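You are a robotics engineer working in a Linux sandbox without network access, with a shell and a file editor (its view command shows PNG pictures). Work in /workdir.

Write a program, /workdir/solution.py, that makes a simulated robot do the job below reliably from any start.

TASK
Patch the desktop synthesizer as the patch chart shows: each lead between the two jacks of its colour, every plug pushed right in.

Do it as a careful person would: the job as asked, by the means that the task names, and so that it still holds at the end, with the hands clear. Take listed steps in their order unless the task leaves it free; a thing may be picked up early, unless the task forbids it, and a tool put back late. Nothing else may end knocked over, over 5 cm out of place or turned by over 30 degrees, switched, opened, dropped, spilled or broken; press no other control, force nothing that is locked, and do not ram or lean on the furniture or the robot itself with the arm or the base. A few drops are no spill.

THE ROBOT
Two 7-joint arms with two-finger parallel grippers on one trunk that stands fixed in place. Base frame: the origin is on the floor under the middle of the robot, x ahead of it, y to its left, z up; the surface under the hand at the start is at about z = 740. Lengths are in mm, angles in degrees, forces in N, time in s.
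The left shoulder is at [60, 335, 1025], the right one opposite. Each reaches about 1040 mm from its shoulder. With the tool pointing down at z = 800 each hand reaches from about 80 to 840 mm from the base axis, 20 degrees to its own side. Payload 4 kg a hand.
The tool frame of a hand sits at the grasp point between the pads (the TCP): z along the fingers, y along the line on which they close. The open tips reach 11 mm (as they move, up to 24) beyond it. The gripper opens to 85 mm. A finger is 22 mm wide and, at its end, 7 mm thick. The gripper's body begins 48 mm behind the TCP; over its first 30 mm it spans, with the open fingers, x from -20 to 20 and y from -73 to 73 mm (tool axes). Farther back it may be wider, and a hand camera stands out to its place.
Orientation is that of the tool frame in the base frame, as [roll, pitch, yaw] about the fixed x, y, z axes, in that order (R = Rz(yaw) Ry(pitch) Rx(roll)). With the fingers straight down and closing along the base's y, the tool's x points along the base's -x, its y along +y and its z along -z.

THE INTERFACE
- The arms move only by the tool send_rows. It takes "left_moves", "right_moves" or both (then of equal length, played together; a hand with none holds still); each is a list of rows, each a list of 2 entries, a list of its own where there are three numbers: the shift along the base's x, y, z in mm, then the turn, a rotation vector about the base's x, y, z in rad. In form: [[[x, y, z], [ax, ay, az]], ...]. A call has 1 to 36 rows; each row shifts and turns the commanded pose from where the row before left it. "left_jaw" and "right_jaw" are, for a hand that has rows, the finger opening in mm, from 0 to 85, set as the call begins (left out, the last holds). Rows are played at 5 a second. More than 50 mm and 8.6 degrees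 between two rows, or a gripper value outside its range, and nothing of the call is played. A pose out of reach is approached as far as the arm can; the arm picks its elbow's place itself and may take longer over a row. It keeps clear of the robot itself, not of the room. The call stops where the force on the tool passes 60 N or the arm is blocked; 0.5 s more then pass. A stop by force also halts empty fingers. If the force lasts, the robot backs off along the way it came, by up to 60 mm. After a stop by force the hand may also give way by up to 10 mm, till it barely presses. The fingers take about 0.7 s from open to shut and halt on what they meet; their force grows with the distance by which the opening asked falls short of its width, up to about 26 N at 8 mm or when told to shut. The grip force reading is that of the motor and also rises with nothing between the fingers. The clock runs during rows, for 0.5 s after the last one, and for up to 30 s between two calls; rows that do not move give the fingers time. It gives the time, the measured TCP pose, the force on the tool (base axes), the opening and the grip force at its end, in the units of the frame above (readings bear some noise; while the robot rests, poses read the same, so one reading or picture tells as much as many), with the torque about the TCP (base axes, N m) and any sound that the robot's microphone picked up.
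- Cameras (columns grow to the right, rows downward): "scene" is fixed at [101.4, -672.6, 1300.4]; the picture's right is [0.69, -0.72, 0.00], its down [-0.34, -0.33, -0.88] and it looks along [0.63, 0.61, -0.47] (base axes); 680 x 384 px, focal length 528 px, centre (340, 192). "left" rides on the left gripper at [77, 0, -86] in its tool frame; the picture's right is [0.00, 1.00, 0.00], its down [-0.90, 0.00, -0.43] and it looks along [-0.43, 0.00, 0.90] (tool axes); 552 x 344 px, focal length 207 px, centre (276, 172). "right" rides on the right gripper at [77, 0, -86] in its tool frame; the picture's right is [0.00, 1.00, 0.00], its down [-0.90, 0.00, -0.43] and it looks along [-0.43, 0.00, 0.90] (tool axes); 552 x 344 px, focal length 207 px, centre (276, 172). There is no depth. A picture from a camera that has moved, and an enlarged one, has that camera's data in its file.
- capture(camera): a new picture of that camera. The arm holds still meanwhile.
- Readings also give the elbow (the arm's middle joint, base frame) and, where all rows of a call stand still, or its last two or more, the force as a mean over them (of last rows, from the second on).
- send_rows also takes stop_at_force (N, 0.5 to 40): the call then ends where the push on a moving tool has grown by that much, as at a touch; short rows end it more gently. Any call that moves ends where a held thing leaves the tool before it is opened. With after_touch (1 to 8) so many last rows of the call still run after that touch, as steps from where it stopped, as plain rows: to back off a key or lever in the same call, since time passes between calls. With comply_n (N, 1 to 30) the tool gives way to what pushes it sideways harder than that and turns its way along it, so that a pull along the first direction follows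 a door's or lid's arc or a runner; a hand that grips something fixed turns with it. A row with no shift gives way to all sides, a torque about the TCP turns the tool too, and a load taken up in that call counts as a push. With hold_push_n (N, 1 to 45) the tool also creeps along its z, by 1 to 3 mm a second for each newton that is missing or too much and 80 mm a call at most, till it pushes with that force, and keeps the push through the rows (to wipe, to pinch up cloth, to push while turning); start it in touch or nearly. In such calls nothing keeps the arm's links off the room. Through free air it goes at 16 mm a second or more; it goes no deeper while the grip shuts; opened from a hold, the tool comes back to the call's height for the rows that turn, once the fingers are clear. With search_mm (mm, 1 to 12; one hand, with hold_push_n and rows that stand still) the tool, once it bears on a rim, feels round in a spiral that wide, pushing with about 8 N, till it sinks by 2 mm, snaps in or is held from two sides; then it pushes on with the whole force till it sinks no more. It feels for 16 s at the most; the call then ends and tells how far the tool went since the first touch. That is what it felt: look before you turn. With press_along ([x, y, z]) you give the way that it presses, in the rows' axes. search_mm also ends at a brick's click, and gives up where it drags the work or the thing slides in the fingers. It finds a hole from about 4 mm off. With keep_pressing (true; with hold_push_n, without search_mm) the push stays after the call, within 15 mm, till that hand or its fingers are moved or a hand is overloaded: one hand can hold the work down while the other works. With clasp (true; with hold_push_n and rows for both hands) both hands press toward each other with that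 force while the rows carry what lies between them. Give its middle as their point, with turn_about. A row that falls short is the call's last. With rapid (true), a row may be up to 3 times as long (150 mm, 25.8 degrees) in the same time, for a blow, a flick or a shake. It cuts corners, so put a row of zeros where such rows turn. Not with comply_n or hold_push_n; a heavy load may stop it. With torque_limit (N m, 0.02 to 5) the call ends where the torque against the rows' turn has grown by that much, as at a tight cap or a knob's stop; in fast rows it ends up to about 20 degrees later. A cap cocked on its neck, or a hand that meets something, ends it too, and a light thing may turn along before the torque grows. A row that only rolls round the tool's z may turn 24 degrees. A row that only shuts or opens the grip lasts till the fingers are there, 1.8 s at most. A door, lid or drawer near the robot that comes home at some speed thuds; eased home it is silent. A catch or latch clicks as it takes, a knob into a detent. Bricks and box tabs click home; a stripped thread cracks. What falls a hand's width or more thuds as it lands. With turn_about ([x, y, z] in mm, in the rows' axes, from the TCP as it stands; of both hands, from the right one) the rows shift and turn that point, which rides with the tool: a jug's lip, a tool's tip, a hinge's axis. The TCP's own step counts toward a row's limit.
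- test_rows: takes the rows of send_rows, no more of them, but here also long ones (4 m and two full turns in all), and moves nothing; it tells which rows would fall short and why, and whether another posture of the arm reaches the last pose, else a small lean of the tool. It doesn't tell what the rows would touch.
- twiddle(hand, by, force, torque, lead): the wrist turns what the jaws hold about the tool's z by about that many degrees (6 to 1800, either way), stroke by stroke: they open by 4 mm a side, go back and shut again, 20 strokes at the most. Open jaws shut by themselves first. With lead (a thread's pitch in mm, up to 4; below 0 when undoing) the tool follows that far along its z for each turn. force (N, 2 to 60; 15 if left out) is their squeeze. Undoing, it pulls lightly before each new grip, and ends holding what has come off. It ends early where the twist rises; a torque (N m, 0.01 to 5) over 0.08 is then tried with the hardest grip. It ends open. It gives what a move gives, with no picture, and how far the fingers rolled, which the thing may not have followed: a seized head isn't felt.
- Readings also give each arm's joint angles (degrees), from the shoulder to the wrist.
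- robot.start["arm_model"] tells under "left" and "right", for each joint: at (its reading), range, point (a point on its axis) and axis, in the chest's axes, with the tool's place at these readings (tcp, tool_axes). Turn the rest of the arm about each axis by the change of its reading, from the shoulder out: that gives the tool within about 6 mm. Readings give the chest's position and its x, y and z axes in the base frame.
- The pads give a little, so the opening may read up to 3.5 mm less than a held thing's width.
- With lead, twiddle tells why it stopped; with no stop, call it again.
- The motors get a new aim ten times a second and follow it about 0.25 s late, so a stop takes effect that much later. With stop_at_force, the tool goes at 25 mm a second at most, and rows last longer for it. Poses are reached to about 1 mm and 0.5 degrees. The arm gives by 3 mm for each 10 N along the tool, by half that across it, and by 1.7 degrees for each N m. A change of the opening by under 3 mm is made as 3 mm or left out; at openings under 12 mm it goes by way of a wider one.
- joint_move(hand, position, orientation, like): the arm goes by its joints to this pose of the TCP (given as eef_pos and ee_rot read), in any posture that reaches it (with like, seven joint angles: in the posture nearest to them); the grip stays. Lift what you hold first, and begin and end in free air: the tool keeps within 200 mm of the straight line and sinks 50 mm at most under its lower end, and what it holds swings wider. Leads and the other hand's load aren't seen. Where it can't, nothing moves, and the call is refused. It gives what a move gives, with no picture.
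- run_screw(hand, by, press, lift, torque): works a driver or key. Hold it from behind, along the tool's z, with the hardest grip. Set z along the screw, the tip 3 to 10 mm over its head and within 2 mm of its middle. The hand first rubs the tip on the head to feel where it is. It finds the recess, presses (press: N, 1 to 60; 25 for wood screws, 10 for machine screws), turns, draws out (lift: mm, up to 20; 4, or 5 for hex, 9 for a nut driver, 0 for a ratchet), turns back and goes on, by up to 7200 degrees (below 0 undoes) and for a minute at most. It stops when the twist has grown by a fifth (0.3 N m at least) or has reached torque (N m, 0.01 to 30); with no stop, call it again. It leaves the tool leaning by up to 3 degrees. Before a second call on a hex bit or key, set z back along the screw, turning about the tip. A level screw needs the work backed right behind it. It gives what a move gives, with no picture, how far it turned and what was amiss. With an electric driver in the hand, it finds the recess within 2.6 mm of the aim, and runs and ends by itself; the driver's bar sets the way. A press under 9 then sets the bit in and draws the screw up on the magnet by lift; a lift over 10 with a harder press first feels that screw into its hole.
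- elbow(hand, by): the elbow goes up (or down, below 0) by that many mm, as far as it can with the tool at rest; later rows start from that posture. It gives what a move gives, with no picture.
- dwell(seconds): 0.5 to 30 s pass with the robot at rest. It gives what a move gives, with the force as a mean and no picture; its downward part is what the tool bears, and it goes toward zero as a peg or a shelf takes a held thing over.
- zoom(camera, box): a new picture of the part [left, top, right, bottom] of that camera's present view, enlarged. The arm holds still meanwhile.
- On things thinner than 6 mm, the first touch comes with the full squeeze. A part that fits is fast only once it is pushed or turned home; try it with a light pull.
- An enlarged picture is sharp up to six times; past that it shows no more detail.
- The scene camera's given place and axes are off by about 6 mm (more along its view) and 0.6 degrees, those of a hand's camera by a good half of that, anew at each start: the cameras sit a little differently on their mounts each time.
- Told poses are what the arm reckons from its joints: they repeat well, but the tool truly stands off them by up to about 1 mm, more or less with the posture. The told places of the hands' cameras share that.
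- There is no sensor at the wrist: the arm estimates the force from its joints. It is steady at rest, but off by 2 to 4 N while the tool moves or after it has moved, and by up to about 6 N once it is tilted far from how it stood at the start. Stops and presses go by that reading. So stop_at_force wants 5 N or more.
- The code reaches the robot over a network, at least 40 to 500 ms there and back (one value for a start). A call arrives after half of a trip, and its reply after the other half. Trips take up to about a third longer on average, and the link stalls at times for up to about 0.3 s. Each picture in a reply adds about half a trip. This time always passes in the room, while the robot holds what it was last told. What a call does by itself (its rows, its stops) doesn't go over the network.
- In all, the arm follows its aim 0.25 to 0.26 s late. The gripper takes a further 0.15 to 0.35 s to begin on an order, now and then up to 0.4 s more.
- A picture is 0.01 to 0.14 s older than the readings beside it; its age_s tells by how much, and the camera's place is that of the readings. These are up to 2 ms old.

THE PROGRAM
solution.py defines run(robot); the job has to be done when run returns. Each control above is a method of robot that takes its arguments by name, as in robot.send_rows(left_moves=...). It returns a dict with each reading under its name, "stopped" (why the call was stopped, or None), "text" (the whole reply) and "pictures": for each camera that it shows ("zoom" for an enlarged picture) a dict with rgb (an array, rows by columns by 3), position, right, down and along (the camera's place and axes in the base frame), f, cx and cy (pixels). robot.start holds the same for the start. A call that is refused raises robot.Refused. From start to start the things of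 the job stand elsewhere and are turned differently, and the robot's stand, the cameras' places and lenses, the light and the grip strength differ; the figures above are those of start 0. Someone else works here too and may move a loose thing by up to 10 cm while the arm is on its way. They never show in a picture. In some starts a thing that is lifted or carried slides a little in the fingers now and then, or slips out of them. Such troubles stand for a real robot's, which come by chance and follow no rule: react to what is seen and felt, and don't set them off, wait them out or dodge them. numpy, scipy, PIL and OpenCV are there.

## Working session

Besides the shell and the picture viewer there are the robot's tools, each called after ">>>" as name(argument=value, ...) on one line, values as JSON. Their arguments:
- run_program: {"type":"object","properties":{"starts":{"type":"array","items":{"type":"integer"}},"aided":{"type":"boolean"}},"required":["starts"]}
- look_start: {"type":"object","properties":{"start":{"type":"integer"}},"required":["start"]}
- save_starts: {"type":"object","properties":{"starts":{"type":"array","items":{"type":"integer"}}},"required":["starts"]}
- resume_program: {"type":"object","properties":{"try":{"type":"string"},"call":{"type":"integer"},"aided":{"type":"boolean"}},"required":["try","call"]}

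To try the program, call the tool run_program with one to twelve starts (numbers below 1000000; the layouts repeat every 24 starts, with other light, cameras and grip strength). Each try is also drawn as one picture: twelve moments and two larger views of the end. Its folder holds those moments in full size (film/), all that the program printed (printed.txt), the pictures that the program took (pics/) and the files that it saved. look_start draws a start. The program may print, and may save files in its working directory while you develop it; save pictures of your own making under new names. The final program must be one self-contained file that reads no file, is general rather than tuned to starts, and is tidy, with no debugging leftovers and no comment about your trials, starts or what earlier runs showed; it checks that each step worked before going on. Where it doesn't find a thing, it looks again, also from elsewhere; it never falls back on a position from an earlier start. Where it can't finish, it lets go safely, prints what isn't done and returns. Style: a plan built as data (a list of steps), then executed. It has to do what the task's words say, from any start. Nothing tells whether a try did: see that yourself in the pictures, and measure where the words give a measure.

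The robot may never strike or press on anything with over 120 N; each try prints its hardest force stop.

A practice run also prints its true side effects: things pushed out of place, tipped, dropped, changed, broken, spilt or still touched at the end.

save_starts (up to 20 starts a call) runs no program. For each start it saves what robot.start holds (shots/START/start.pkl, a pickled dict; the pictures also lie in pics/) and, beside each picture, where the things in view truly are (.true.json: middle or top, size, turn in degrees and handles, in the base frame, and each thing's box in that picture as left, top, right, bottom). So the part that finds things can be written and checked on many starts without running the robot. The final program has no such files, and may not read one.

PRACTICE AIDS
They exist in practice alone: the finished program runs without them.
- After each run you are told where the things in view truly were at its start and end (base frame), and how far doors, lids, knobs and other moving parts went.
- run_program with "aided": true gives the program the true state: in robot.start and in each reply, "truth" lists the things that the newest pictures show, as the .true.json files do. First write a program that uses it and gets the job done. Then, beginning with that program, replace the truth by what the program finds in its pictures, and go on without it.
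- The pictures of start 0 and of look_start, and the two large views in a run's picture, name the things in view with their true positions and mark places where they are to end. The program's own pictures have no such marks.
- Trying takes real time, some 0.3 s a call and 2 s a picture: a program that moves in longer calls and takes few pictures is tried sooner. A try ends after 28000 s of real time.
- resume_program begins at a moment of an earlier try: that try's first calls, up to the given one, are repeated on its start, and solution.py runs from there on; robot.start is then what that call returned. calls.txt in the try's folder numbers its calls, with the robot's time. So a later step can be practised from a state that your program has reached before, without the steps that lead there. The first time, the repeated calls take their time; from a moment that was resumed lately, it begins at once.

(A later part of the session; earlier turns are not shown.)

```bash
cd /workdir; ls; wc -l s0_dev.py s1_vision.py s2_arms.py s3_job.py; cat build.py; cat s3_job.py
```

```text
build.py
d11.py
dump11.py
dv.py
e1.py
e10.py
e11.py
e2.py
e3.py
e4.py
e5.py
e6.py
e7.py
e8.py
e9.py
exp12.py
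lg.sh
lib0.py
mont.py
old_s1c.py
old_s3.py
old_s3b.py
old_s3c.py
old_s3d.py
pics
pk.sh
runs
s0_dev.py
s1_vision.py
s2_arms.py
s3_job.py
shots
sm.sh
solution.py
start0
t1.py
t10.py
t11.py
t12.py
t13.py
t14.py
t15.py
t16.py
t17.py
t18.sh
t19.py
t20.py
t21.py
t22.py
t23.py
t24.py
t25.py
t26.py
t27.py
t28.py
t29.py
t3.py
t30.py
t31.py
t32.py
t4.py
t5.py
t6.py
t7.py
t8.py
t9.py
util.py
v
vis1.py
vis2.py
vis3.py
yw.py
   70 s0_dev.py
  402 s1_vision.py
  171 s2_arms.py
  621 s3_job.py
 1264 total
import sys,re
src=''.join(open(f).read() for f in ('s1_vision.py','s2_arms.py','s3_job.py'))
if len(sys.argv)>1 and sys.argv[1]=='final':
    src=''.join(l for l in src.splitlines(True) if not l.rstrip().endswith('#dev'))
else:
    src+=open('s0_dev.py').read()
    if len(sys.argv)>1: src+=open(sys.argv[1]).read()+'''
_run = run
def run(robot):
    import traceback
    try: _run(robot)
    except Exception as e: note('CRASH', traceback.format_exc()); print('CRASH', repr(e)[:100])
'''
compile(src,'solution.py','exec'); open('solution.py','w').write(src); print(len(src.splitlines()),'lines')
# ---------------------------------------------------------------- the job

SETBACKS_PER_LEAD = 6

# How far a plug stands out of its jack: at the detent, at most when it is right in, and beyond doubt.
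AT_DETENT, RIGHT_IN, SURELY_IN = 6.5, 1.2, 0.7

# From how far back and up a hand watches a dangling plug, one try after the other.
WATCHING = [(95, 100), (95, 50), (130, 130)]

# Where a plug comes down beside its jack, one try after the other, to get past the cables.
DESCENTS = [(-18, 0), (20, 0), (-10, -13), (-10, 13)]


class Job:
    """What is known of the scene, and the steps of the plan."""

    def __init__(self, robot):
        self.arms = Arms(robot)
        self.centre, self.yaw = None, 0.
        self.patch, self.paper = {}, {}
        self.lying = {}             # colour: its plugs, where they were last seen
        self.lead = None            # the colour being worked on
        self.held = {}              # hand: its Grip
        self.plugged = {}           # jack: how far its plug stands out
        self.rechecked = set()      # jacks whose plugs were looked at a second time from close by
        self.setbacks = Counter()

    @property
    def jacks(self):
        return self.centre + JACKS @ about_z(self.yaw).T

    @property
    def empty(self):
        return [jack for jack in range(len(JACKS)) if jack not in self.plugged]

    def is_in(self, jack):
        return self.plugged.get(jack, np.inf) < RIGHT_IN

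    def near_synth(self, x, y, z):
        return self.centre + about_z(self.yaw) @ [x, y, z]

    def drop_to(self, point):
        """How far the panel, board or table under a point is below the panel."""
        x, y, _ = abs((point - self.centre) @ about_z(self.yaw))
        return 0. if x < 95 and y < 190 else PANEL_OVER_BOARD if x < 162 and y < 442 else PANEL_OVER_TABLE

    def maps(self, views, colour):
        return [(view, colour_map(view, colour, self.paper[view.hand])) for view in views]

    def go(self, ways, *pace, **options):
        if not self.arms.move(ways, *pace, **options):
            raise Trouble('a hand did not get where it was sent')

    def both(self, pose_of, **options):
        self.arms.move({hand: [pose_of(side)] for hand, side in SIDE.items()}, **options)

    def rest(self, hand):
        return np.array([540., 0.6 * self.centre[1] + 270 * SIDE[hand], self.centre[2] + 220]), leaning(0, 25)

    def turning_place(self, hand, y, height):
        """Where a hand rolls over between its two ways of working, camera on top and camera underneath."""
        return np.array([560, y, self.centre[2] + height]), scooping(-55 * SIDE[hand], 50)

    def park(self, hand):
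        arms = self.arms
        position, axes = arms.pose(hand)
        raised = within_reach(hand, np.r_[position[:2], max(position[2], self.centre[2] + 170)], axes)
        rolled = [self.turning_place(hand, position[1], 220)] if axes[2, 0] > 0 else []
        if not arms.move({hand: [raised, *rolled, self.rest(hand)]}) or arms.is_wound_up(hand):
            arms.unwind(hand, *self.rest(hand))

    # ---- looking the scene over

    def find_synth(self):
        arms = self.arms
        for hand, side in SIDE.items():
            if arms.is_wound_up(hand):
                arms.unwind(hand, [500, 60 + 270 * side, 1080], leaning(0, 15))
        for x, spread, z in ((560, 200, 1020), (600, 130, 1100), (520, 280, 1100)):
            self.both(lambda side: ([x, 60 + spread * side, z], leaning(0, 15)), jaws={'left': 85, 'right': 85})
            pose = find_panel([arms.look(hand) for hand in SIDE])
            if pose:
                self.centre, self.yaw = pose
                return
        raise Trouble('the synthesizer was not found')

    def read_the_chart(self):
        readings = []
        for x, y, z, size in ((-70, 130, 300, 400), (-50, 100, 280, 480), (-90, 170, 330, 560)):
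            self.both(lambda side: (self.near_synth(x, y * side, z), leaning(-10 * side, 45)))
            for hand in SIDE:
                found = read_chart(self.arms.look(hand, self.near_synth(265, 0, 80), size))
                if found:
                    readings.append(found[0])
                    self.paper[hand] = found[1]
            note('chart', readings, self.paper)  #dev
            if readings and len(self.paper) == 2 and readings.count(readings[-1]) >= 2:
                self.patch = readings[-1]
                return
        raise Trouble('the chart could not be read')

    def over_leads(self, side):
        return self.near_synth(-20, 345 * side, 130), scooping(-72 * side, 55)

    def measure_jacks(self):
        arms = self.arms

        def pictures(pose_of, size):
            self.both(pose_of)
            return [arms.look(hand, self.near_synth(-35, 70 * side, 0), size) for hand, side in SIDE.items()]

        for shift in (0, -20, 20):
            views = pictures(lambda side: (self.near_synth(shift - 60, 110 * side, 100), leaning(0, 12)), 170)
            pose = find_jack_rows(views, self.centre, self.yaw, self.empty)
            if not pose:
                continue
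            views += pictures(lambda side: (self.near_synth(shift - 90, 100 * side, 95), leaning(-25 * side)), 150)
            views += pictures(lambda side: (self.near_synth(shift - 40, 190 * side, 130), scooping(-75 * side, 60)), 200)
            self.both(self.over_leads)
            fingers = [arms.look(hand, arms.pose(hand)[0] + 8 * arms.pose(hand)[1][:, 0], 80) for hand in SIDE]
            fit = adjust(views, fingers, *pose)
            if fit:
                self.centre, self.yaw, arms.error = fit
                return
        raise Trouble('the jacks were not found')

    def look_for(self, colours, pose_of, y, drops):
        """Notes the plugs that lie about y to either side of the synthesizer, so far below its panel."""
        self.both(pose_of)
        found = {colour: [] for colour in colours}
        for hand, side in SIDE.items():
            view = self.arms.look(hand, self.near_synth(0, y * side, -drops[0]), 240)
            for colour in colours:
                maps = self.maps([view], colour)
                for drop in drops:
                    plugs = lying_plugs(maps, self.near_synth(0, y * side, RADIUS - drop), 210, 130)
                    found[colour] += [plug for plug in plugs if self.drop_to(plug.centre) == drop]
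        note('lying', {c: [(p.centre.round(), round(p.score, 2)) for p in found[c]] for c in found})  #dev
        self.lying.update({colour: sorted(plugs, key=lambda p: -p.score)[:2] for colour, plugs in found.items() if plugs})
        self.arms.move({hand: [self.rest(hand)] for hand in SIDE})

    def find_leads(self):
        self.look_for(self.patch, self.over_leads, 280, [PANEL_OVER_BOARD])

    def search(self, colour):
        """Looks for a lead beside the synthesizer, on and before it, and farther out."""
        drops = [PANEL_OVER_BOARD, PANEL_OVER_TABLE, 0.]
        for pose_of, y in ((self.over_leads, 280),
                           (lambda side: (self.near_synth(-50, 110 * side, 230), leaning(0, 12)), 90),
                           (lambda side: (self.near_synth(-120, 400 * side, 200), leaning(25 * side, 25)), 500)):
            self.look_for([colour], pose_of, y, drops)
            if colour in self.lying:
                return
        raise Trouble(f'the {colour} lead was not found')

    def follow_synth(self):
        """Checks that the jacks are still where they were, and finds them anew if not."""
        views = [self.arms.look(hand, self.near_synth(-35, 0, 0), 260) for hand in SIDE]
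        pose = find_jack_rows(views, self.centre, self.yaw, self.empty)
        if not pose:
            rough = find_panel([self.arms.look(hand) for hand in SIDE])
            pose = rough and find_jack_rows(views, np.r_[rough[0][:2], self.centre[2]], rough[1], self.empty)
        pose = pose and settle(views, *pose, self.empty)
        note('follow', pose and (pose[0] - self.centre, pose[1] - self.yaw))  #dev
        if pose and np.abs(pose[0] + JACKS @ about_z(pose[1]).T - self.jacks).max() > 2:
            say('SYNTH', (pose[0] - self.centre)[:2].round(), round(pose[1] - self.yaw, 1))  #dev
            self.centre, self.yaw = pose

    # ---- taking a lead in both hands

    def holds_plug(self, hand):
        return 9 < self.arms.width(hand) < 14

    def check_grips(self):
        if not all(map(self.holds_plug, self.held)):
            raise Trouble(f'a {self.lead} plug is not in the fingers')

    def grasp(self, hand, plug, backward, dip):
        """Grasp of a lying plug along or against its pin, turned as far as the reach asks: (turn, pose, grip)."""
        radial = bearing(plug.centre - SHOULDER[hand])
        off = (bearing(plug.axis) + 180 * backward - radial + 180) % 360 - 180
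        for turn in range(0, 60, 3):
            azimuth = radial + off - np.sign(off) * turn
            axes, ahead = scooping(azimuth, dip), heading(azimuth)
            position = plug.centre - RADIUS * UP - 4.5 * ahead - axes @ FINGER_CORNER
            if abs(off) - turn < 112 and stretch(hand, position, axes) < LONGEST_REACH:
                break
        behind = [plug.centre - step * ahead for step in (40, 80, 120)]
        if dip == SLANT and any(self.drop_to(point) < self.drop_to(plug.centre) - 20 for point in behind):
            turn += 90
        grip = Grip((plug.centre - UP - position) @ axes, (-ahead if backward else ahead) @ axes, dip == SLANT)
        return turn, (position, axes), grip

    def approach(self, hand, position, axes):
        hover = position - 55 * axes[:, 2] + 15 * UP
        return [self.turning_place(hand, position[1], 200), within_reach(hand, hover + 90 * UP, axes), (hover, axes)]

    def choose_grasp(self, plugs):
        """Prefers a plug whose twin has room to roll, a grip to plug in from, and fingers that need not turn the plug."""
        choices = []
        for plug in plugs:
            crowded = any(np.linalg.norm(twin.centre - other.centre) < 55
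                          for twin in plugs if twin is not plug for others in self.lying.values() for other in others)
            for hand, side in SIDE.items():
                across = side * (plug.centre[1] - self.centre[1]) < 0
                for style in ((False, SLANT), (False, 65), (True, 65)):
                    turn, pose, grip = self.grasp(hand, plug, *style)
                    choices.append((turn + 30 * (not grip.handy) + 40 * crowded + 25 * across, hand, plug, style, pose))
        for _, hand, plug, style, pose in sorted(choices, key=lambda choice: choice[0])[:6]:
            if self.arms.can_reach(hand, self.approach(hand, *pose) + [pose]):
                return hand, plug, style
        raise Trouble(f'the {self.lead} lead is out of reach')

    def pick(self, colour):
        """Takes a plug and whisks it up over its twin, before that can roll into another lead."""
        arms = self.arms
        if colour not in self.lying:
            self.search(colour)
        plugs = self.lying.pop(colour)
        hand, plug, style = self.choose_grasp(plugs)
        to_twin = sum(other.centre - plug.centre for other in plugs) * [1, 1, 0]
        self.go({hand: self.approach(hand, *self.grasp(hand, plug, *style)[1])}, jaws={hand: 30})
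        seen = lying_plugs(self.maps([arms.look(hand, plug.centre, 90)], colour), plug.centre, 25, 25)
        seen = [p for p in seen if np.linalg.norm(p.centre - plug.centre) < 20 and p.axis @ plug.axis > 0.9]
        note('pick', colour, hand, style, plug, seen)  #dev
        if not seen:
            raise Trouble(f'the {colour} plug is no longer where it was seen')
        turn, (position, axes), self.held[hand] = self.grasp(hand, seen[0], *style)
        self.go({hand: [(position + 18 * UP, axes), (position - 0.3 * UP, axes)]}, 12, 2)
        level, aside = scooping(bearing(axes[:, 2])), to_twin + 70 * plug.axis
        lift = [within_reach(hand, position + height * UP + share * aside, between(axes, level, share))
                for height, share in ((100, 0.15), (200, 0.45), (320, 1), (420, 1))]
        arms.send({hand: [STILL] + arms.rows_through({hand: lift}, 145, 1, 25)[hand]}, {hand: 0}, rapid=True)
        self.check_grips()
        arms.move({hand: [self.turning_place(hand, position[1], 410), self.hang_pose(hand)]}, easing=5)

    def hang_point(self, hand):
        return np.array([self.centre[0] - 130, np.clip(self.centre[1] + 100 * SIDE[hand], -250, 250), self.centre[2] + 130])

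    def hang_pose(self, hand):
        """Pose at which the free plug dangles at the hang point, given how the cable leaves the hand."""
        azimuth, grip = -25 * SIDE[hand], self.held[hand]
        axes = leaning(azimuth)
        cable = -axes @ grip.axis
        bend = (np.degrees(np.arctan2(cable @ heading(azimuth), -cable[2])) + 90) % 360 - 90
        out, down = (np.interp(bend, (-90, 0, 90, 180), arc) for arc in ((-90, 0, 90, 50), (335, 389, 335, 272)))
        return self.hang_point(hand) + [-out, 0, down] - axes @ grip.centre, axes

    def catch_pose(self, hand, point, back=0., up=0.):
        azimuth = -52 * SIDE[hand]
        return point - leaning(azimuth) @ UPRIGHT.centre - back * heading(azimuth) + up * UP, leaning(azimuth)

    def watch_hanging(self, colour, guess):
        """The plug that dangles near the guess, once it has stopped swinging."""
        last, misses = None, 0
        for count in range(12):
            self.arms.wait(0.5 if last else 2.5 + 2 * misses)
            self.check_grips()
            plug = hanging_plug(self.maps([self.arms.look(hand, guess, 150) for hand in SIDE], colour), guess)
            note('hanging', colour, plug, 'off', plug.centre - guess)  #dev
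            if plug.score > 0.35 and last and np.linalg.norm(plug.centre - last.centre) < 2:
< truncated lines 355-403 >
...ght with its tip at an offset from a jack."""
        grip = grip or self.held[hand]
        tip = grip.centre + TO_TIP * grip.axis
        for turn in range(20, 51, 5):
            axes = leaning(-turn * SIDE[hand], np.degrees(np.arctan2(grip.axis[0], grip.axis[2])))
            if stretch(hand, self.jacks[jack] - axes @ tip, axes) < 690:
                break
        return self.jacks[jack] + offset - axes @ tip, axes

    def depth(self, hand, jack):
        return (self.over(hand, jack, 0)[0] - self.arms.pose(hand)[0])[2]

    def waiting_way(self, hand, jack, busy):
        """Way to where a hand holds its plug while the other hand works at the busy jack."""
        apart = self.jacks[jack] - self.jacks[busy]
        aside = np.array([0, SIDE[hand] * max(0, 170 - abs(apart[1])), 0])
        waiting = aside + UP * np.sqrt(max(215 ** 2 - np.sum((apart + aside) ** 2), 60 ** 2))
        return [self.over(hand, jack, offset, UPRIGHT) for offset in (aside + [-30, 0, 200], aside + 180 * UP, waiting)]

    def twin(self, jack):
        return sum(self.patch[self.lead]) - jack

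    def hand_for(self, jack):
        twin = self.twin(jack)
        return 'left' if (jack % 10, jack) < (twin % 10, twin) else 'right'

    def bring(self, hand, jack):
        """Brings a plug over its jack so that the slack falls backward."""
        if len(self.held) == 2:
            self.go({hand: [self.over(hand, jack, offset) for offset in ([-20, 0, 200], 130 * UP, 10 * UP)],
                     OTHER[hand]: self.waiting_way(OTHER[hand], self.twin(jack), jack)}, 36)
            return
        behind = max(b for b in range(0, 61, 15) if not b or stretch(hand, *self.over(hand, jack, [b, 0, 70])) < LONGEST_REACH)
        offsets = [behind, 30 * SIDE[hand], 130], [behind, 0, 70], [0, 0, 50], [0, 0, 10]
        self.go({hand: [self.over(hand, jack, offset) for offset in offsets]}, 28, 2)

    def find_hole(self, hand, jack):
        """Lowers the pin into the jack, feeling round where it meets the rim; tells whether it is in."""
        arms = self.arms
        for width, sweep in ((6, []), (9, [[-12, 0, 10], [-12, 0, 2], [6, 0, 2], [0, 0, 3]])):
            if sweep:
                arms.move({hand: [self.over(hand, jack, offset) for offset in [10 * UP] + sweep]}, 5, 1)
            arms.move({hand: [self.over(hand, jack, -16 * UP)]}, 2, 1, stop_at_force=8)
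            touched = self.depth(hand, jack)
            say('', self.lead[:2] + hand[0], round(touched))  #dev
            if touched > 5:
                return True
            arms.send({hand: [STILL] * 6}, hold_push_n=9, search_mm=width, press_along=[0, 0, -1])
            say('s', round(self.depth(hand, jack)))  #dev
            self.check_grips()
            if self.depth(hand, jack) > 6:
                return True
        return False

    def round_plug(self, hand, jack):
        """Pose that has the fingers high on the body of the plug that stands in a jack."""
        return self.over(hand, jack, (self.plugged[jack] - PIN) * UP, UPRIGHT)

    def regrip(self, hand, jack):
        """Shuts the loosened fingers on the plug that stands in a jack, so that nothing strains it sideways."""
        arms = self.arms
        position, axes = self.round_plug(hand, jack)
        position += axes[:, 1] * np.clip((arms.pose(hand)[0] - position) @ axes[:, 1], -1, 1)
        arms.move({hand: [(position, axes)]}, 5, 1)
        arms.grip(hand, 0)
        self.held[hand] = UPRIGHT
        if arms.width(hand) < RADIUS:
            del self.plugged[jack]
        self.check_grips()

    def push(self, hand, jack, lean):
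        """Pushes slowly harder till the plug has snapped in and bears firmly, then eases off.

        The arm bends outward under load, so the push leans toward the shoulder.
        """
        arms = self.arms
        way = lean * unit((SHOULDER[hand] - self.jacks[jack]) * [1, 1, 0]) - UP
        start, travel = arms.pose(hand)[0], 0
        for step in (round(self.plugged.get(jack, AT_DETENT)) + 10, 4, 4, 4):
            arms.shift(hand, [way] * step)
            travel += step
            say('p' + 'xS'[arms.snapped] + str(round(arms.reading[hand + '_force'][2])))  #dev
            if arms.reading[hand + '_force'][2] > (14 if arms.snapped else 26):
                break
        twitch(self)  #dev
        sunk = (start - arms.pose(hand)[0])[2] - 1
        arms.shift(hand, [(-travel * way - sunk * UP) / 3] * 3)

    def stands_out(self, hand, jack, unseen):
        out = rim_height(self.arms.look(hand, self.jacks[jack] + 18 * UP, 70), self.jacks[jack])
        true = [t['centre'][2] - 809 for t in keep.truth or [] if 'plug' in t['name'] and np.linalg.norm(t['centre'][:2] - self.jacks[jack][:2]) < 6]  #dev
        say(('h?' if out is None else f'h{out:.1f}') + (f'({true[0]:.0f})' if true and true[0] else ''))  #dev
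        return unseen if out is None else max(out, 0)

    def loosen(self, hand, jack):
        """Loosens the fingers and gauges the plug; where its rim is hidden, the snap has to tell."""
        self.arms.grip(hand, LOOSE)
        self.plugged[jack] = min(self.stands_out(hand, jack, 0 if self.arms.snapped else RIGHT_IN), AT_DETENT)

    def askew(self, hand, jack, surely):
        """The trouble of a plug that won't go in; the hand takes it out of the cables."""
        self.lift_clear(hand, self.over(hand, jack, 130 * UP)[0])
        self.held[hand] = self.held[hand]._replace(handy=not surely)
        return Trouble(f'the {self.lead} plug did not go into its jack')

    def insert(self, hand, jack):
        """Finds the jack from just above it and pushes the plug in; the fingers loosen only once it stays there."""
        self.check_grips()
        self.arms.snapped = False
        self.arms.look(hand, self.jacks[jack] + 15 * UP, 90)  #dev
        if not self.find_hole(hand, jack):
            raise self.askew(hand, jack, self.setbacks[self.lead] % 2)
        self.push(hand, jack, 0.28)
        if self.arms.snapped or self.stands_out(hand, jack, np.inf) < AT_DETENT + 1:
            self.loosen(hand, jack)

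    def press(self, hand, jack):
        """Pushes a plug that stands out once more, from a fresh grip."""
        if self.plugged.get(jack, 0) > SURELY_IN:
            say('RE')  #dev
            self.regrip(hand, jack)
            self.arms.snapped = False
            self.push(hand, jack, 0.22)
            self.loosen(hand, jack)

    def draw_out(self, hand, jack):
        if jack in self.plugged:
            self.regrip(hand, jack)
            del self.plugged[jack]
        self.arms.move({hand: [self.over(hand, jack, 15 * UP)]}, 4, 1)
        self.check_grips()

    def work_home(self, hand, jack):
        """A plug that won't go right in has a cable under it: it is drawn out and comes down another way."""
        self.press(hand, jack)
        for x, y in DESCENTS:
            if self.is_in(jack):
                break
            say('AGAIN', x, y)  #dev
            self.draw_out(hand, jack)
            self.arms.move({hand: [self.over(hand, jack, 75 * UP)]}, 12, 1, stop_at_force=6)
            offsets = [x, y, -self.depth(hand, jack)], [x, y, 8], [0, 0, 8]
            self.arms.move({hand: [self.over(hand, jack, offset) for offset in offsets]}, 10, 1)
            self.insert(hand, jack)
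            self.press(hand, jack)
        if jack not in self.plugged:
            raise self.askew(hand, jack, True)
        self.let_go(hand)

    def lift_clear(self, hand, position):
        """Raises a hand out of the cables, easing off any that it catches."""
        arms = self.arms
        axes = arms.pose(hand)[1]
        ahead = unit(axes[:, 2] * [1, 1, 0])
        for ease in (15 * ahead - 8 * UP, -20 * ahead - 8 * UP, 20 * axes[:, 1] - 8 * UP, -20 * axes[:, 1] - 8 * UP):
            arms.move({hand: [(position, axes)]}, 25, 1, stop_at_force=6)
            if np.linalg.norm(arms.pose(hand)[0] - position) < 18:
                return
            say('CAUGHT', round(arms.pose(hand)[0][2] - self.centre[2]))  #dev
            arms.move({hand: [(arms.pose(hand)[0] + ease, axes)]}, 12, 1)
        arms.move({hand: [(position, axes)]}, 10, 1)

    def let_go(self, hand):
        self.arms.grip(hand, 20)
        self.held.pop(hand, None)
        position, axes = self.arms.pose(hand)
        self.lift_clear(hand, position + 120 * UP - 70 * axes[:, 2] * [1, 1, 0])
        self.park(hand)

    def plug_in(self, colour, jack):
        if len(self.held) == 1 and self.setbacks[colour]:
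            self.follow_synth()
        hand = self.hand_for(jack) if len(self.held) == 2 else next(iter(self.held))
        self.bring(hand, jack)
        self.insert(hand, jack)
        self.work_home(hand, jack)

    # ---- putting things right

    def reach_for(self, hand, jack):
        """Puts a hand's fingers round the plug that stands in a jack."""
        position, axes = self.round_plug(hand, jack)
        back = axes[:, 2] * [1, 1, 0]
        self.go({hand: [(position + 150 * UP - 110 * back, axes), (position + 50 * UP - 55 * back, axes)]}, jaws={hand: 22})
        self.held[hand] = UPRIGHT
        self.go({hand: [(position, axes)]}, 5, 1, stop_at_force=14)

    def reseat(self, colour, jack):
        hand = self.hand_for(jack)
        say('', 'RESEAT', jack)  #dev
        self.reach_for(hand, jack)
        self.plugged[jack] = min(self.stands_out(hand, jack, self.plugged[jack]), AT_DETENT)
        self.rechecked.add(jack)
        self.work_home(hand, jack)

    def unplug(self, colour, jack):
        """Draws a lead out again whose other end is loose, or askew in the other hand, to catch that end anew."""
        hand = OTHER[next(iter(self.held))] if self.held else self.hand_for(jack)
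        say('', 'UNPLUG', jack)  #dev
        if self.held:
            self.arms.move({OTHER[hand]: self.waiting_way(OTHER[hand], self.twin(jack), jack)[1:]}, 36)
        self.reach_for(hand, jack)
        self.draw_out(hand, jack)
        height = 150 if len(self.held) == 2 else 400
        self.lift_clear(hand, within_reach(hand, *self.over(hand, jack, [-0.15 * height, 0, height]))[0])

    def inspect(self):
        """Looks at all plugs once more, from four sides."""
        views = []
        for x, y, z, azimuth in ((-70, 150, 130, -40), (-120, 110, 130, -10)):
            self.both(lambda side: (self.near_synth(x, y * side, z), leaning(azimuth * side)))
            views += [self.arms.look(hand, self.near_synth(-35, 70 * side, 15), 170) for hand, side in SIDE.items()]
        self.follow_synth()
        self.arms.move({hand: [self.rest(hand)] for hand in SIDE})
        bare = {jack for view in views for jack in spot_jacks(view, self.jacks, 3)}
        for jack in list(self.plugged):
            seen = sorted(out for out in (rim_height(view, self.jacks[jack]) for view in views) if out is not None)
            note('inspect', jack, np.round(seen, 1), jack in bare)  #dev
            if jack in bare and not seen:
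                del self.plugged[jack]
            elif seen and seen[(len(seen) - 1) // 2] > RIGHT_IN and jack not in self.rechecked:
                self.plugged[jack] = min(seen[(len(seen) - 1) // 2], AT_DETENT)

    def put_down(self):
        """Lays the lead in the hands down beside the synthesizer, or lets go of it if its other end is in."""
        if len(self.held) == 2:
            self.both(lambda side: (self.near_synth(-125, 75 * side, 15), leaning(-30 * side)))
        for hand in list(self.held):
            if len(self.held) == 1 and not any(jack in self.plugged for jack in self.patch[self.lead]):
                self.arms.move({hand: [(self.near_synth(-40, 300 * SIDE[hand], z), leaning(0)) for z in (380, 30)]}, 25)
            self.let_go(hand)

    def recover(self):
        """After a setback: frees the hands that hold nothing of use, and gives a lead up after too many."""
        self.setbacks[self.lead] += 1
        for hand in SIDE:
            if hand in self.held and not self.holds_plug(hand):
                self.arms.grip(hand, 30)
                del self.held[hand]
                position, axes = self.arms.pose(hand)
                self.lift_clear(hand, position - 60 * axes[:, 2])
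            if hand not in self.held:
                self.park(hand)
        if self.setbacks[self.lead] >= SETBACKS_PER_LEAD:
            self.put_down()

    # ---- the plan

    def unfinished(self):
        return [colour for colour, jacks in self.patch.items() if not all(map(self.is_in, jacks))]

    def turn_of(self, colour):
        """Leads that are begun come first, then the others as they lie clockwise round the synthesizer."""
        in_hand, begun = self.held and colour == self.lead, set(self.patch[colour]) & set(self.plugged)
        angles = [-bearing(plug.centre - self.centre) % 360 for plug in self.lying.get(colour, [])]
        return not in_hand, not begun, min(angles, default=360)

    def steps_for(self, colour):
        jacks = self.patch[colour]
        empty = [jack for jack in jacks if jack not in self.plugged]
        grips = list(self.held.values()) if colour == self.lead else []
        steps, in_hand = [], len(grips)
        if len(empty) == 1 and not any(grip.handy for grip in grips):
            steps, in_hand, empty = [('unplug', colour, sum(jacks) - empty[0])], in_hand + 1, jacks
        if empty == jacks:
            steps += [('pick', colour), ('catch', colour)][in_hand:] + [('make_ready', colour)]
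        steps += [('plug_in', colour, jack) for jack in empty]
        return steps + [('reseat', colour, jack) for jack in jacks if jack not in empty and not self.is_in(jack)]

    def plan(self):
        """The steps that remain, as (action, arguments)."""
        steps = [step for colour in sorted(self.unfinished(), key=self.turn_of)
                 if self.setbacks[colour] < SETBACKS_PER_LEAD for step in self.steps_for(colour)]
        return steps + [('inspect',)] if steps else []


SURVEY = [('find_synth',), ('read_the_chart',), ('measure_jacks',), ('find_leads',)]


def execute(job, plan):
    """Carries the steps out in their order; tells whether all of them worked."""
    try:
        for action, *arguments in plan:
            checkpoint(job, [(action, *arguments)])  #dev
            job.lead = arguments[0] if arguments else None
            getattr(job, action)(*arguments)
    except Trouble as trouble:
        print('Setback:', trouble)
        note('SETBACK', trouble)  #dev
        return False
    return True


def run(robot):
    robot = Counted(robot)  #dev
    job = Job(robot)
    if resumed(job):  #dev
        SURVEY.clear()  #dev
    if not execute(job, SURVEY):
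        print('Not done: no lead is patched.')
        return
    while plan := job.plan():
        if execute(job, plan):
            job.setbacks.update(job.unfinished())
        else:
            job.recover()
    left = job.unfinished()
    print('Not done: ' + ', '.join(left) if left else 'All leads are patched.')
    finish()  #dev
```

```bash
cd /workdir; cat s2_arms.py; cat s0_dev.py
```

```text
# ---------------------------------------------------------------- the arms

SIDE = {'left': 1, 'right': -1}
OTHER = {'left': 'right', 'right': 'left'}
SHOULDER = {hand: np.array([60., 335. * side, 1025.]) for hand, side in SIDE.items()}
POSTURE = [-10, 35, -50, 95, 45, 55, 130]
WRIST_BEHIND_TCP, LONGEST_REACH = 309.5, 712.0
CAMERA = np.array([77., 0., -86.])
CAMERA_AXES = np.array([[0, -.903, -.429], [1, 0, 0], [0, -.429, .903]])
STILL = [[0, 0, 0], [0, 0, 0]]

# A plug is held aslant of the fingers, so that its cable clears the palm and its pin the fingertips.
SLANT = 35.0
PIN_WAY = np.array([np.sin(np.radians(SLANT)), 0, np.cos(np.radians(SLANT))])
BESIDE_PIN = np.array([PIN_WAY[2], 0, -PIN_WAY[0]])
FINGER_CORNER = np.array([-11., 0., 24.])

# A plug in the tool's axes, and whether it can be plugged in from that grip.
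Grip = namedtuple('Grip', 'centre axis handy')
UPRIGHT = Grip(22 * PIN_WAY - 11.5 * BESIDE_PIN, PIN_WAY, True)

# An opening that frees a plug and lets no cable in beside it.
LOOSE = 17


class Trouble(Exception):
    """A step did not work out."""


def tool_axes(z, x):
    z = unit(z)
    x = unit(x - z * (x @ z))
    return np.stack([x, np.cross(z, x), z], 1)


def leaning(azimuth, lean=SLANT):
    """Fingers down, leaning so that they point toward the azimuth, the camera underneath."""
    lean = np.radians(lean)
    return tool_axes(heading(azimuth) * np.sin(lean) - UP * np.cos(lean), -UP)


def scooping(azimuth, dip=SLANT):
    """Fingers toward the azimuth and dipping by so much, the camera on top."""
    dip = np.radians(dip)
    return tool_axes(heading(azimuth) * np.cos(dip) - UP * np.sin(dip), UP)


def between(first, second, share):
    """Axes part of the way from one to the other: the fingers swing straight while the tool rolls about them."""
    swing = Rotation.align_vectors([second[:, 2]], [first[:, 2]])[0]
    roll = Rotation.from_matrix(first.T @ swing.as_matrix().T @ second)
    swing, roll = (Rotation.from_rotvec(share * turn.as_rotvec()).as_matrix() for turn in (swing, roll))
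    return swing @ first @ roll


def stretch(hand, position, axes):
    """Distance from the shoulder to the wrist at this pose of the tool."""
    return np.linalg.norm(position - WRIST_BEHIND_TCP * axes[:, 2] - SHOULDER[hand])


def within_reach(hand, position, axes):
    """The pose, drawn level toward the shoulder as far as the arm's reach asks."""
    arm = position - WRIST_BEHIND_TCP * axes[:, 2] - SHOULDER[hand]
    level, room = arm * [1, 1, 0], np.sqrt(max(LONGEST_REACH ** 2 - arm[2] ** 2, 0))
    return position - max(0, np.linalg.norm(level) - room) * unit(level), axes


class Arms:
    """Moves the hands and takes their pictures."""

    def __init__(self, robot):
        self.robot, self.reading = robot, robot.start
        self.error = {hand: np.zeros(9) for hand in SIDE}
        self.lens = robot.start['pictures']
        self.snapped = False

    def pose(self, hand):
        return (self.reading[hand + '_eef_pos'] + self.error[hand][6:],
                Rotation.from_euler('xyz', self.reading[hand + '_ee_rot'], degrees=True).as_matrix())

    def width(self, hand):
        return self.reading[hand + '_width']

    def send(self, rows, jaws=None, **options):
        options.update({hand + '_moves': moves for hand, moves in rows.items()})
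        options.update({hand + '_jaw': width for hand, width in (jaws or {}).items()})
        self.reading = self.robot.send_rows(**options)
        self.snapped = self.heard('snap') or self.snapped
        report(self.reading, rows)  #dev
        if self.heard('pop'): say('POP')  #dev
        if self.heard('thud'): say('THUD')  #dev

    def grip(self, hand, width):
        self.send({hand: [STILL]}, {hand: width})

    def shift(self, hand, steps):
        self.send({hand: [[step.tolist(), [0, 0, 0]] for step in steps]})

    def wait(self, seconds):
        self.reading = self.robot.dwell(seconds=seconds)

    def rows_through(self, ways, speed, easing, turning=8.3):
        """Rows that take the hands through their poses together, averaged over so many rows."""
        ways = {hand: [self.pose(hand), *way] for hand, way in ways.items()}
        places = {hand: np.array([p for p, _ in way], float) for hand, way in ways.items()}
        turns = {hand: Rotation.from_matrix([axes for _, axes in way]) for hand, way in ways.items()}
        legs = [np.linalg.norm(np.diff(p, axis=0), axis=1) / speed for p in places.values()]
        legs += [np.degrees((r[1:] * r[:-1].inv()).magnitude()) / turning for r in turns.values()]
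        knots = np.r_[0, np.cumsum(np.max(legs, 0) + 1e-6)]
        times = np.pad(np.linspace(0, knots[-1], int(np.ceil(knots[-1])) + 1), easing - 1, 'edge')
        windows = np.lib.stride_tricks.sliding_window_view(times, easing)
        rows = {}
        for hand in ways:
            shifts = np.diff([np.interp(windows, knots, p).mean(1) for p in places[hand].T]).T
            axes = Rotation.concatenate([Slerp(knots, turns[hand])(window).mean() for window in windows])
            rows[hand] = np.stack([shifts, (axes[1:] * axes[:-1].inv()).as_rotvec()], 1).tolist()
        return rows

    def move(self, ways, speed=48., easing=3, jaws=None, **options):
        """Takes each hand through its list of (position, axes); tells whether all arrived."""
        rows = self.rows_through(ways, speed, easing)
        for first in range(0, len(next(iter(rows.values()))), 36):
            self.send({hand: moves[first:first + 36] for hand, moves in rows.items()}, jaws, **options)
            if self.reading['stopped']:
                return False
        return all(self.is_at(hand, *way[-1]) for hand, way in ways.items())

    def can_reach(self, hand, way):
        rows = self.rows_through({hand: way}, 150, 1, 25)[hand][:36]
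        return 'fall short' not in self.robot.test_rows(**{hand + '_moves': rows})['text']

    def heard(self, sound):
        return any(line.startswith('heard') and sound in line for line in self.reading['text'].splitlines())

    def is_wound_up(self, hand):
        return np.abs(np.subtract(self.reading[hand + '_joint angles'], POSTURE)).max() > 100

    def is_at(self, hand, position, axes):
        here, turned = self.pose(hand)
        return np.linalg.norm(here - position) < 4 and Rotation.from_matrix(turned @ axes.T).magnitude() < 0.05

    def unwind(self, hand, position, axes):
        """Goes to a pose in free air by the joints, into the usual posture."""
        try:
            self.reading = self.robot.joint_move(
                hand=hand, position=list(map(float, position)), like=POSTURE,
                orientation=Rotation.from_matrix(axes).as_euler('xyz', degrees=True).tolist())
            report(self.reading, [hand], 'unwind')  #dev
        except self.robot.Refused:
            note('unwind refused')  #dev
            self.move({hand: [(position, axes)]})

    def look(self, hand, point=None, size=None):
        """A picture from a hand: the whole view, or enlarged to so many mm about a point."""
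        if point is None:
            reply = self.robot.capture(camera=hand)
            picture = reply['pictures'][hand]
        else:
            position, axes = self.pose(hand)
            lens = self.lens[hand]
            middle = np.array([lens['cx'], lens['cy']])
            q = ((point - position) @ axes - CAMERA) @ CAMERA_AXES
            depth = max(q[2], 1.)
            half = middle * np.clip(lens['f'] * size / depth / 2 / middle[1], 1 / 6, 1)
            pixel = np.clip(middle + lens['f'] * q[:2] / depth, half, 2 * middle - half)
            reply = self.robot.zoom(camera=hand, box=[int(v) for v in (*(pixel - half), *(pixel + half))])
            picture = reply['pictures']['zoom']
        keep(picture, hand, self, reply)  #dev
        return View(picture, hand, self.pose(hand), self.error[hand])




import pickle, time, builtins
np.set_printoptions(precision=2, suppress=True, linewidth=250)
_LOG = open('log.txt', 'w', buffering=1); _T0 = time.time(); _PICS = []; _SAY = []; _STEP = ['']
def note(*a):
    if a and isinstance(a[0], str) and a[0] == '=====': _STEP[0] = ' '.join(map(str, a[1:]))
    builtins.print(*a, file=_LOG)
def say(*a, end=''): _SAY.append(' '.join(map(str, a))); note('SAY', *a)
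def report(r, hands, tag=''):
    extra = [l for l in r['text'].split('\n') if l and not l.startswith(('left_', 'right_', 'time', 'chest', 'left joints', 'right joints'))]
    for h in hands:
        note(' ', tag, 't', r['time'], h[0], r[h + '_eef_pos'], r[h + '_ee_rot'], 'F', r[h + '_force'], 'w', r[h + '_width'], 'q', [round(q) for q in r[h + '_joint angles']])
    if r['stopped'] or extra: note('   !!', r['stopped'], extra)
def keep(picture, hand, arms, reply):
    meta = {k: v for k, v in picture.items() if k != 'rgb'}
    _PICS.append(dict(pic=meta, png=cv2.imencode('.png', picture['rgb'])[1], hand=hand, mount=arms.error[hand].copy(), step=_STEP[0],
                      poses={h: arms.pose(h) for h in SIDE}, widths={h: arms.width(h) for h in SIDE}, truth=reply.get('truth'), time=reply.get('time')))
    with open('views.pkl', 'ab') as f: pickle.dump(_PICS.pop(), f)
    keep.truth = reply.get('truth')
    keep.n = getattr(keep, 'n', -1) + 1
    note('  pic', keep.n, hand, 'real', round(time.time() - _T0))
def finish():
    note('SUMMARY', ' '.join(_SAY), 'real', round(time.time() - _T0))

RESUME = None
class Counted:
    def __init__(self, robot): self._r = robot; self.n = 0; self.start = robot.start; self.Refused = robot.Refused
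    def __getattr__(self, name):
        f = getattr(self._r, name)
        def call(**k):
            self.n += 1
            return f(**k)
        return call
def checkpoint(job, plan):
    if time.time() - _T0 > 4200: finish(); raise RuntimeError('dev time limit')
    note('=====', *plan[0]); note('call', job.arms.robot.n)
    state = {k: v for k, v in job.__dict__.items() if k != 'arms'}
    def plain(x):
        if isinstance(x, (Plug, Grip)): return (type(x).__name__, *x)
        if isinstance(x, Counter): return x
        if isinstance(x, dict): return {k: plain(v) for k, v in x.items()}
        if isinstance(x, list): return [plain(v) for v in x]
        return x
    lens = {h: {k: l[k] for k in ('f', 'cx', 'cy')} for h, l in job.arms.lens.items()}
    with open('states.pkl', 'ab') as f: pickle.dump((job.arms.robot.n, plain(state), job.arms.error, lens, plan), f)
def resumed(job):
    if not RESUME: return None
    def back(x):
        if isinstance(x, tuple) and x and isinstance(x[0], str) and x[0] in ('Plug', 'Grip'): return globals()[x[0]](*x[1:])
        if isinstance(x, Counter): return x
        if isinstance(x, dict): return {k: back(v) for k, v in x.items()}
        if isinstance(x, list): return [back(v) for v in x]
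        return x
    with open(f'/workdir/runs/{RESUME[0]}/states.pkl', 'rb') as f:
        while True:
            n, state, mount, lens, plan = pickle.load(f)
            if n == RESUME[1]: break
    job.__dict__.update(back(state)); job.arms.error = mount; job.arms.lens = lens; job.arms.robot.n = n
    job.arms.wait(0.5)
    return plan
def twitch(job):
    if 'truth' not in job.arms.robot.start or not job.lying: return
    now = [t for t in job.arms.robot.capture(camera='scene')['truth'] if 'plug' in t['name'] and t['name'].split()[0] in job.lying]
    for t in now:
        old = [o for o in getattr(twitch, 'was', []) if o['name'] == t['name'] and np.linalg.norm(np.subtract(o['centre'], t['centre'])) < 19]
        if old:
            d, a = np.linalg.norm(np.subtract(old[0]['centre'], t['centre'])), abs((old[0]['yaw'] - t['yaw'] + 180) % 360 - 180)
            if d > 1.8 or a > 3: say(f"TW({t['name'][:2]} {d:.0f} {a:.0f})")
    twitch.was = now
```

```bash
cd /workdir; sed -n 222,290p s3_job.py
```

```text
        to_twin = sum(other.centre - plug.centre for other in plugs) * [1, 1, 0]
        self.go({hand: self.approach(hand, *self.grasp(hand, plug, *style)[1])}, jaws={hand: 30})
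        seen = lying_plugs(self.maps([arms.look(hand, plug.centre, 90)], colour), plug.centre, 25, 25)
        seen = [p for p in seen if np.linalg.norm(p.centre - plug.centre) < 20 and p.axis @ plug.axis > 0.9]
        note('pick', colour, hand, style, plug, seen)  #dev
        if not seen:
            raise Trouble(f'the {colour} plug is no longer where it was seen')
        turn, (position, axes), self.held[hand] = self.grasp(hand, seen[0], *style)
        self.go({hand: [(position + 18 * UP, axes), (position - 0.3 * UP, axes)]}, 12, 2)
        level, aside = scooping(bearing(axes[:, 2])), to_twin + 70 * plug.axis
        lift = [within_reach(hand, position + height * UP + share * aside, between(axes, level, share))
                for height, share in ((100, 0.15), (200, 0.45), (320, 1), (420, 1))]
        arms.send({hand: [STILL] + arms.rows_through({hand: lift}, 145, 1, 25)[hand]}, {hand: 0}, rapid=True)
        self.check_grips()
        arms.move({hand: [self.turning_place(hand, position[1], 410), self.hang_pose(hand)]}, easing=5)

    def hang_point(self, hand):
        return np.array([self.centre[0] - 130, np.clip(self.centre[1] + 100 * SIDE[hand], -250, 250), self.centre[2] + 130])

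    def hang_pose(self, hand):
        """Pose at which the free plug dangles at the hang point, given how the cable leaves the hand."""
        azimuth, grip = -25 * SIDE[hand], self.held[hand]
        axes = leaning(azimuth)
        cable = -axes @ grip.axis
        bend = (np.degrees(np.arctan2(cable @ heading(azimuth), -cable[2])) + 90) % 360 - 90
        out, down = (np.interp(bend, (-90, 0, 90, 180), arc) for arc in ((-90, 0, 90, 50), (335, 389, 335, 272)))
        return self.hang_point(hand) + [-out, 0, down] - axes @ grip.centre, axes

    def catch_pose(self, hand, point, back=0., up=0.):
        azimuth = -52 * SIDE[hand]
        return point - leaning(azimuth) @ UPRIGHT.centre - back * heading(azimuth) + up * UP, leaning(azimuth)

    def watch_hanging(self, colour, guess):
        """The plug that dangles near the guess, once it has stopped swinging."""
        last, misses = None, 0
        for count in range(12):
            self.arms.wait(0.5 if last else 2.5 + 2 * misses)
            self.check_grips()
            plug = hanging_plug(self.maps([self.arms.look(hand, guess, 150) for hand in SIDE], colour), guess)
            note('hanging', colour, plug, 'off', plug.centre - guess)  #dev
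            if plug.score > 0.35 and last and np.linalg.norm(plug.centre - last.centre) < 2:
                if count > 4: say('swing', count)  #dev
                return plug
            last, misses = (plug, misses) if plug.score > 0.35 else (None, misses + 1)
            if misses > 3:
                break
        raise Trouble(f'the hanging {colour} plug was not seen at rest')

    def catch(self, colour):
        arms = self.arms
        holder, = self.held
        hand, hanging = OTHER[holder], self.hang_pose(holder)
        if not arms.is_at(holder, *hanging):
            arms.move({holder: [hanging]}, easing=5)
        guess = self.hang_point(holder) + arms.pose(holder)[0] - hanging[0]
        back, up = WATCHING[self.setbacks[colour] % len(WATCHING)]
        self.go({hand: [self.catch_pose(hand, guess, back, up)]}, jaws={hand: 46})
        plug = self.watch_hanging(colour, guess)
        self.go({hand: [self.catch_pose(hand, plug.centre, 45, 10), self.catch_pose(hand, plug.centre)]}, 25)
        arms.grip(hand, 0)
        position, axes = arms.pose(hand)
        self.held[hand] = Grip((plug.centre - position) @ axes * [1, 0, 1], unit(plug.axis @ axes * [1, 0, 1]), True)
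        self.check_grips()

    def ready_pose(self, side):
        return self.near_synth(-70, 80 * side, 225), leaning(-25 * side, 25)

    def take_anew(self, colour, hand):
        """Lets a plug that lies awkwardly in the fingers dangle from the other hand, and catches it."""
```

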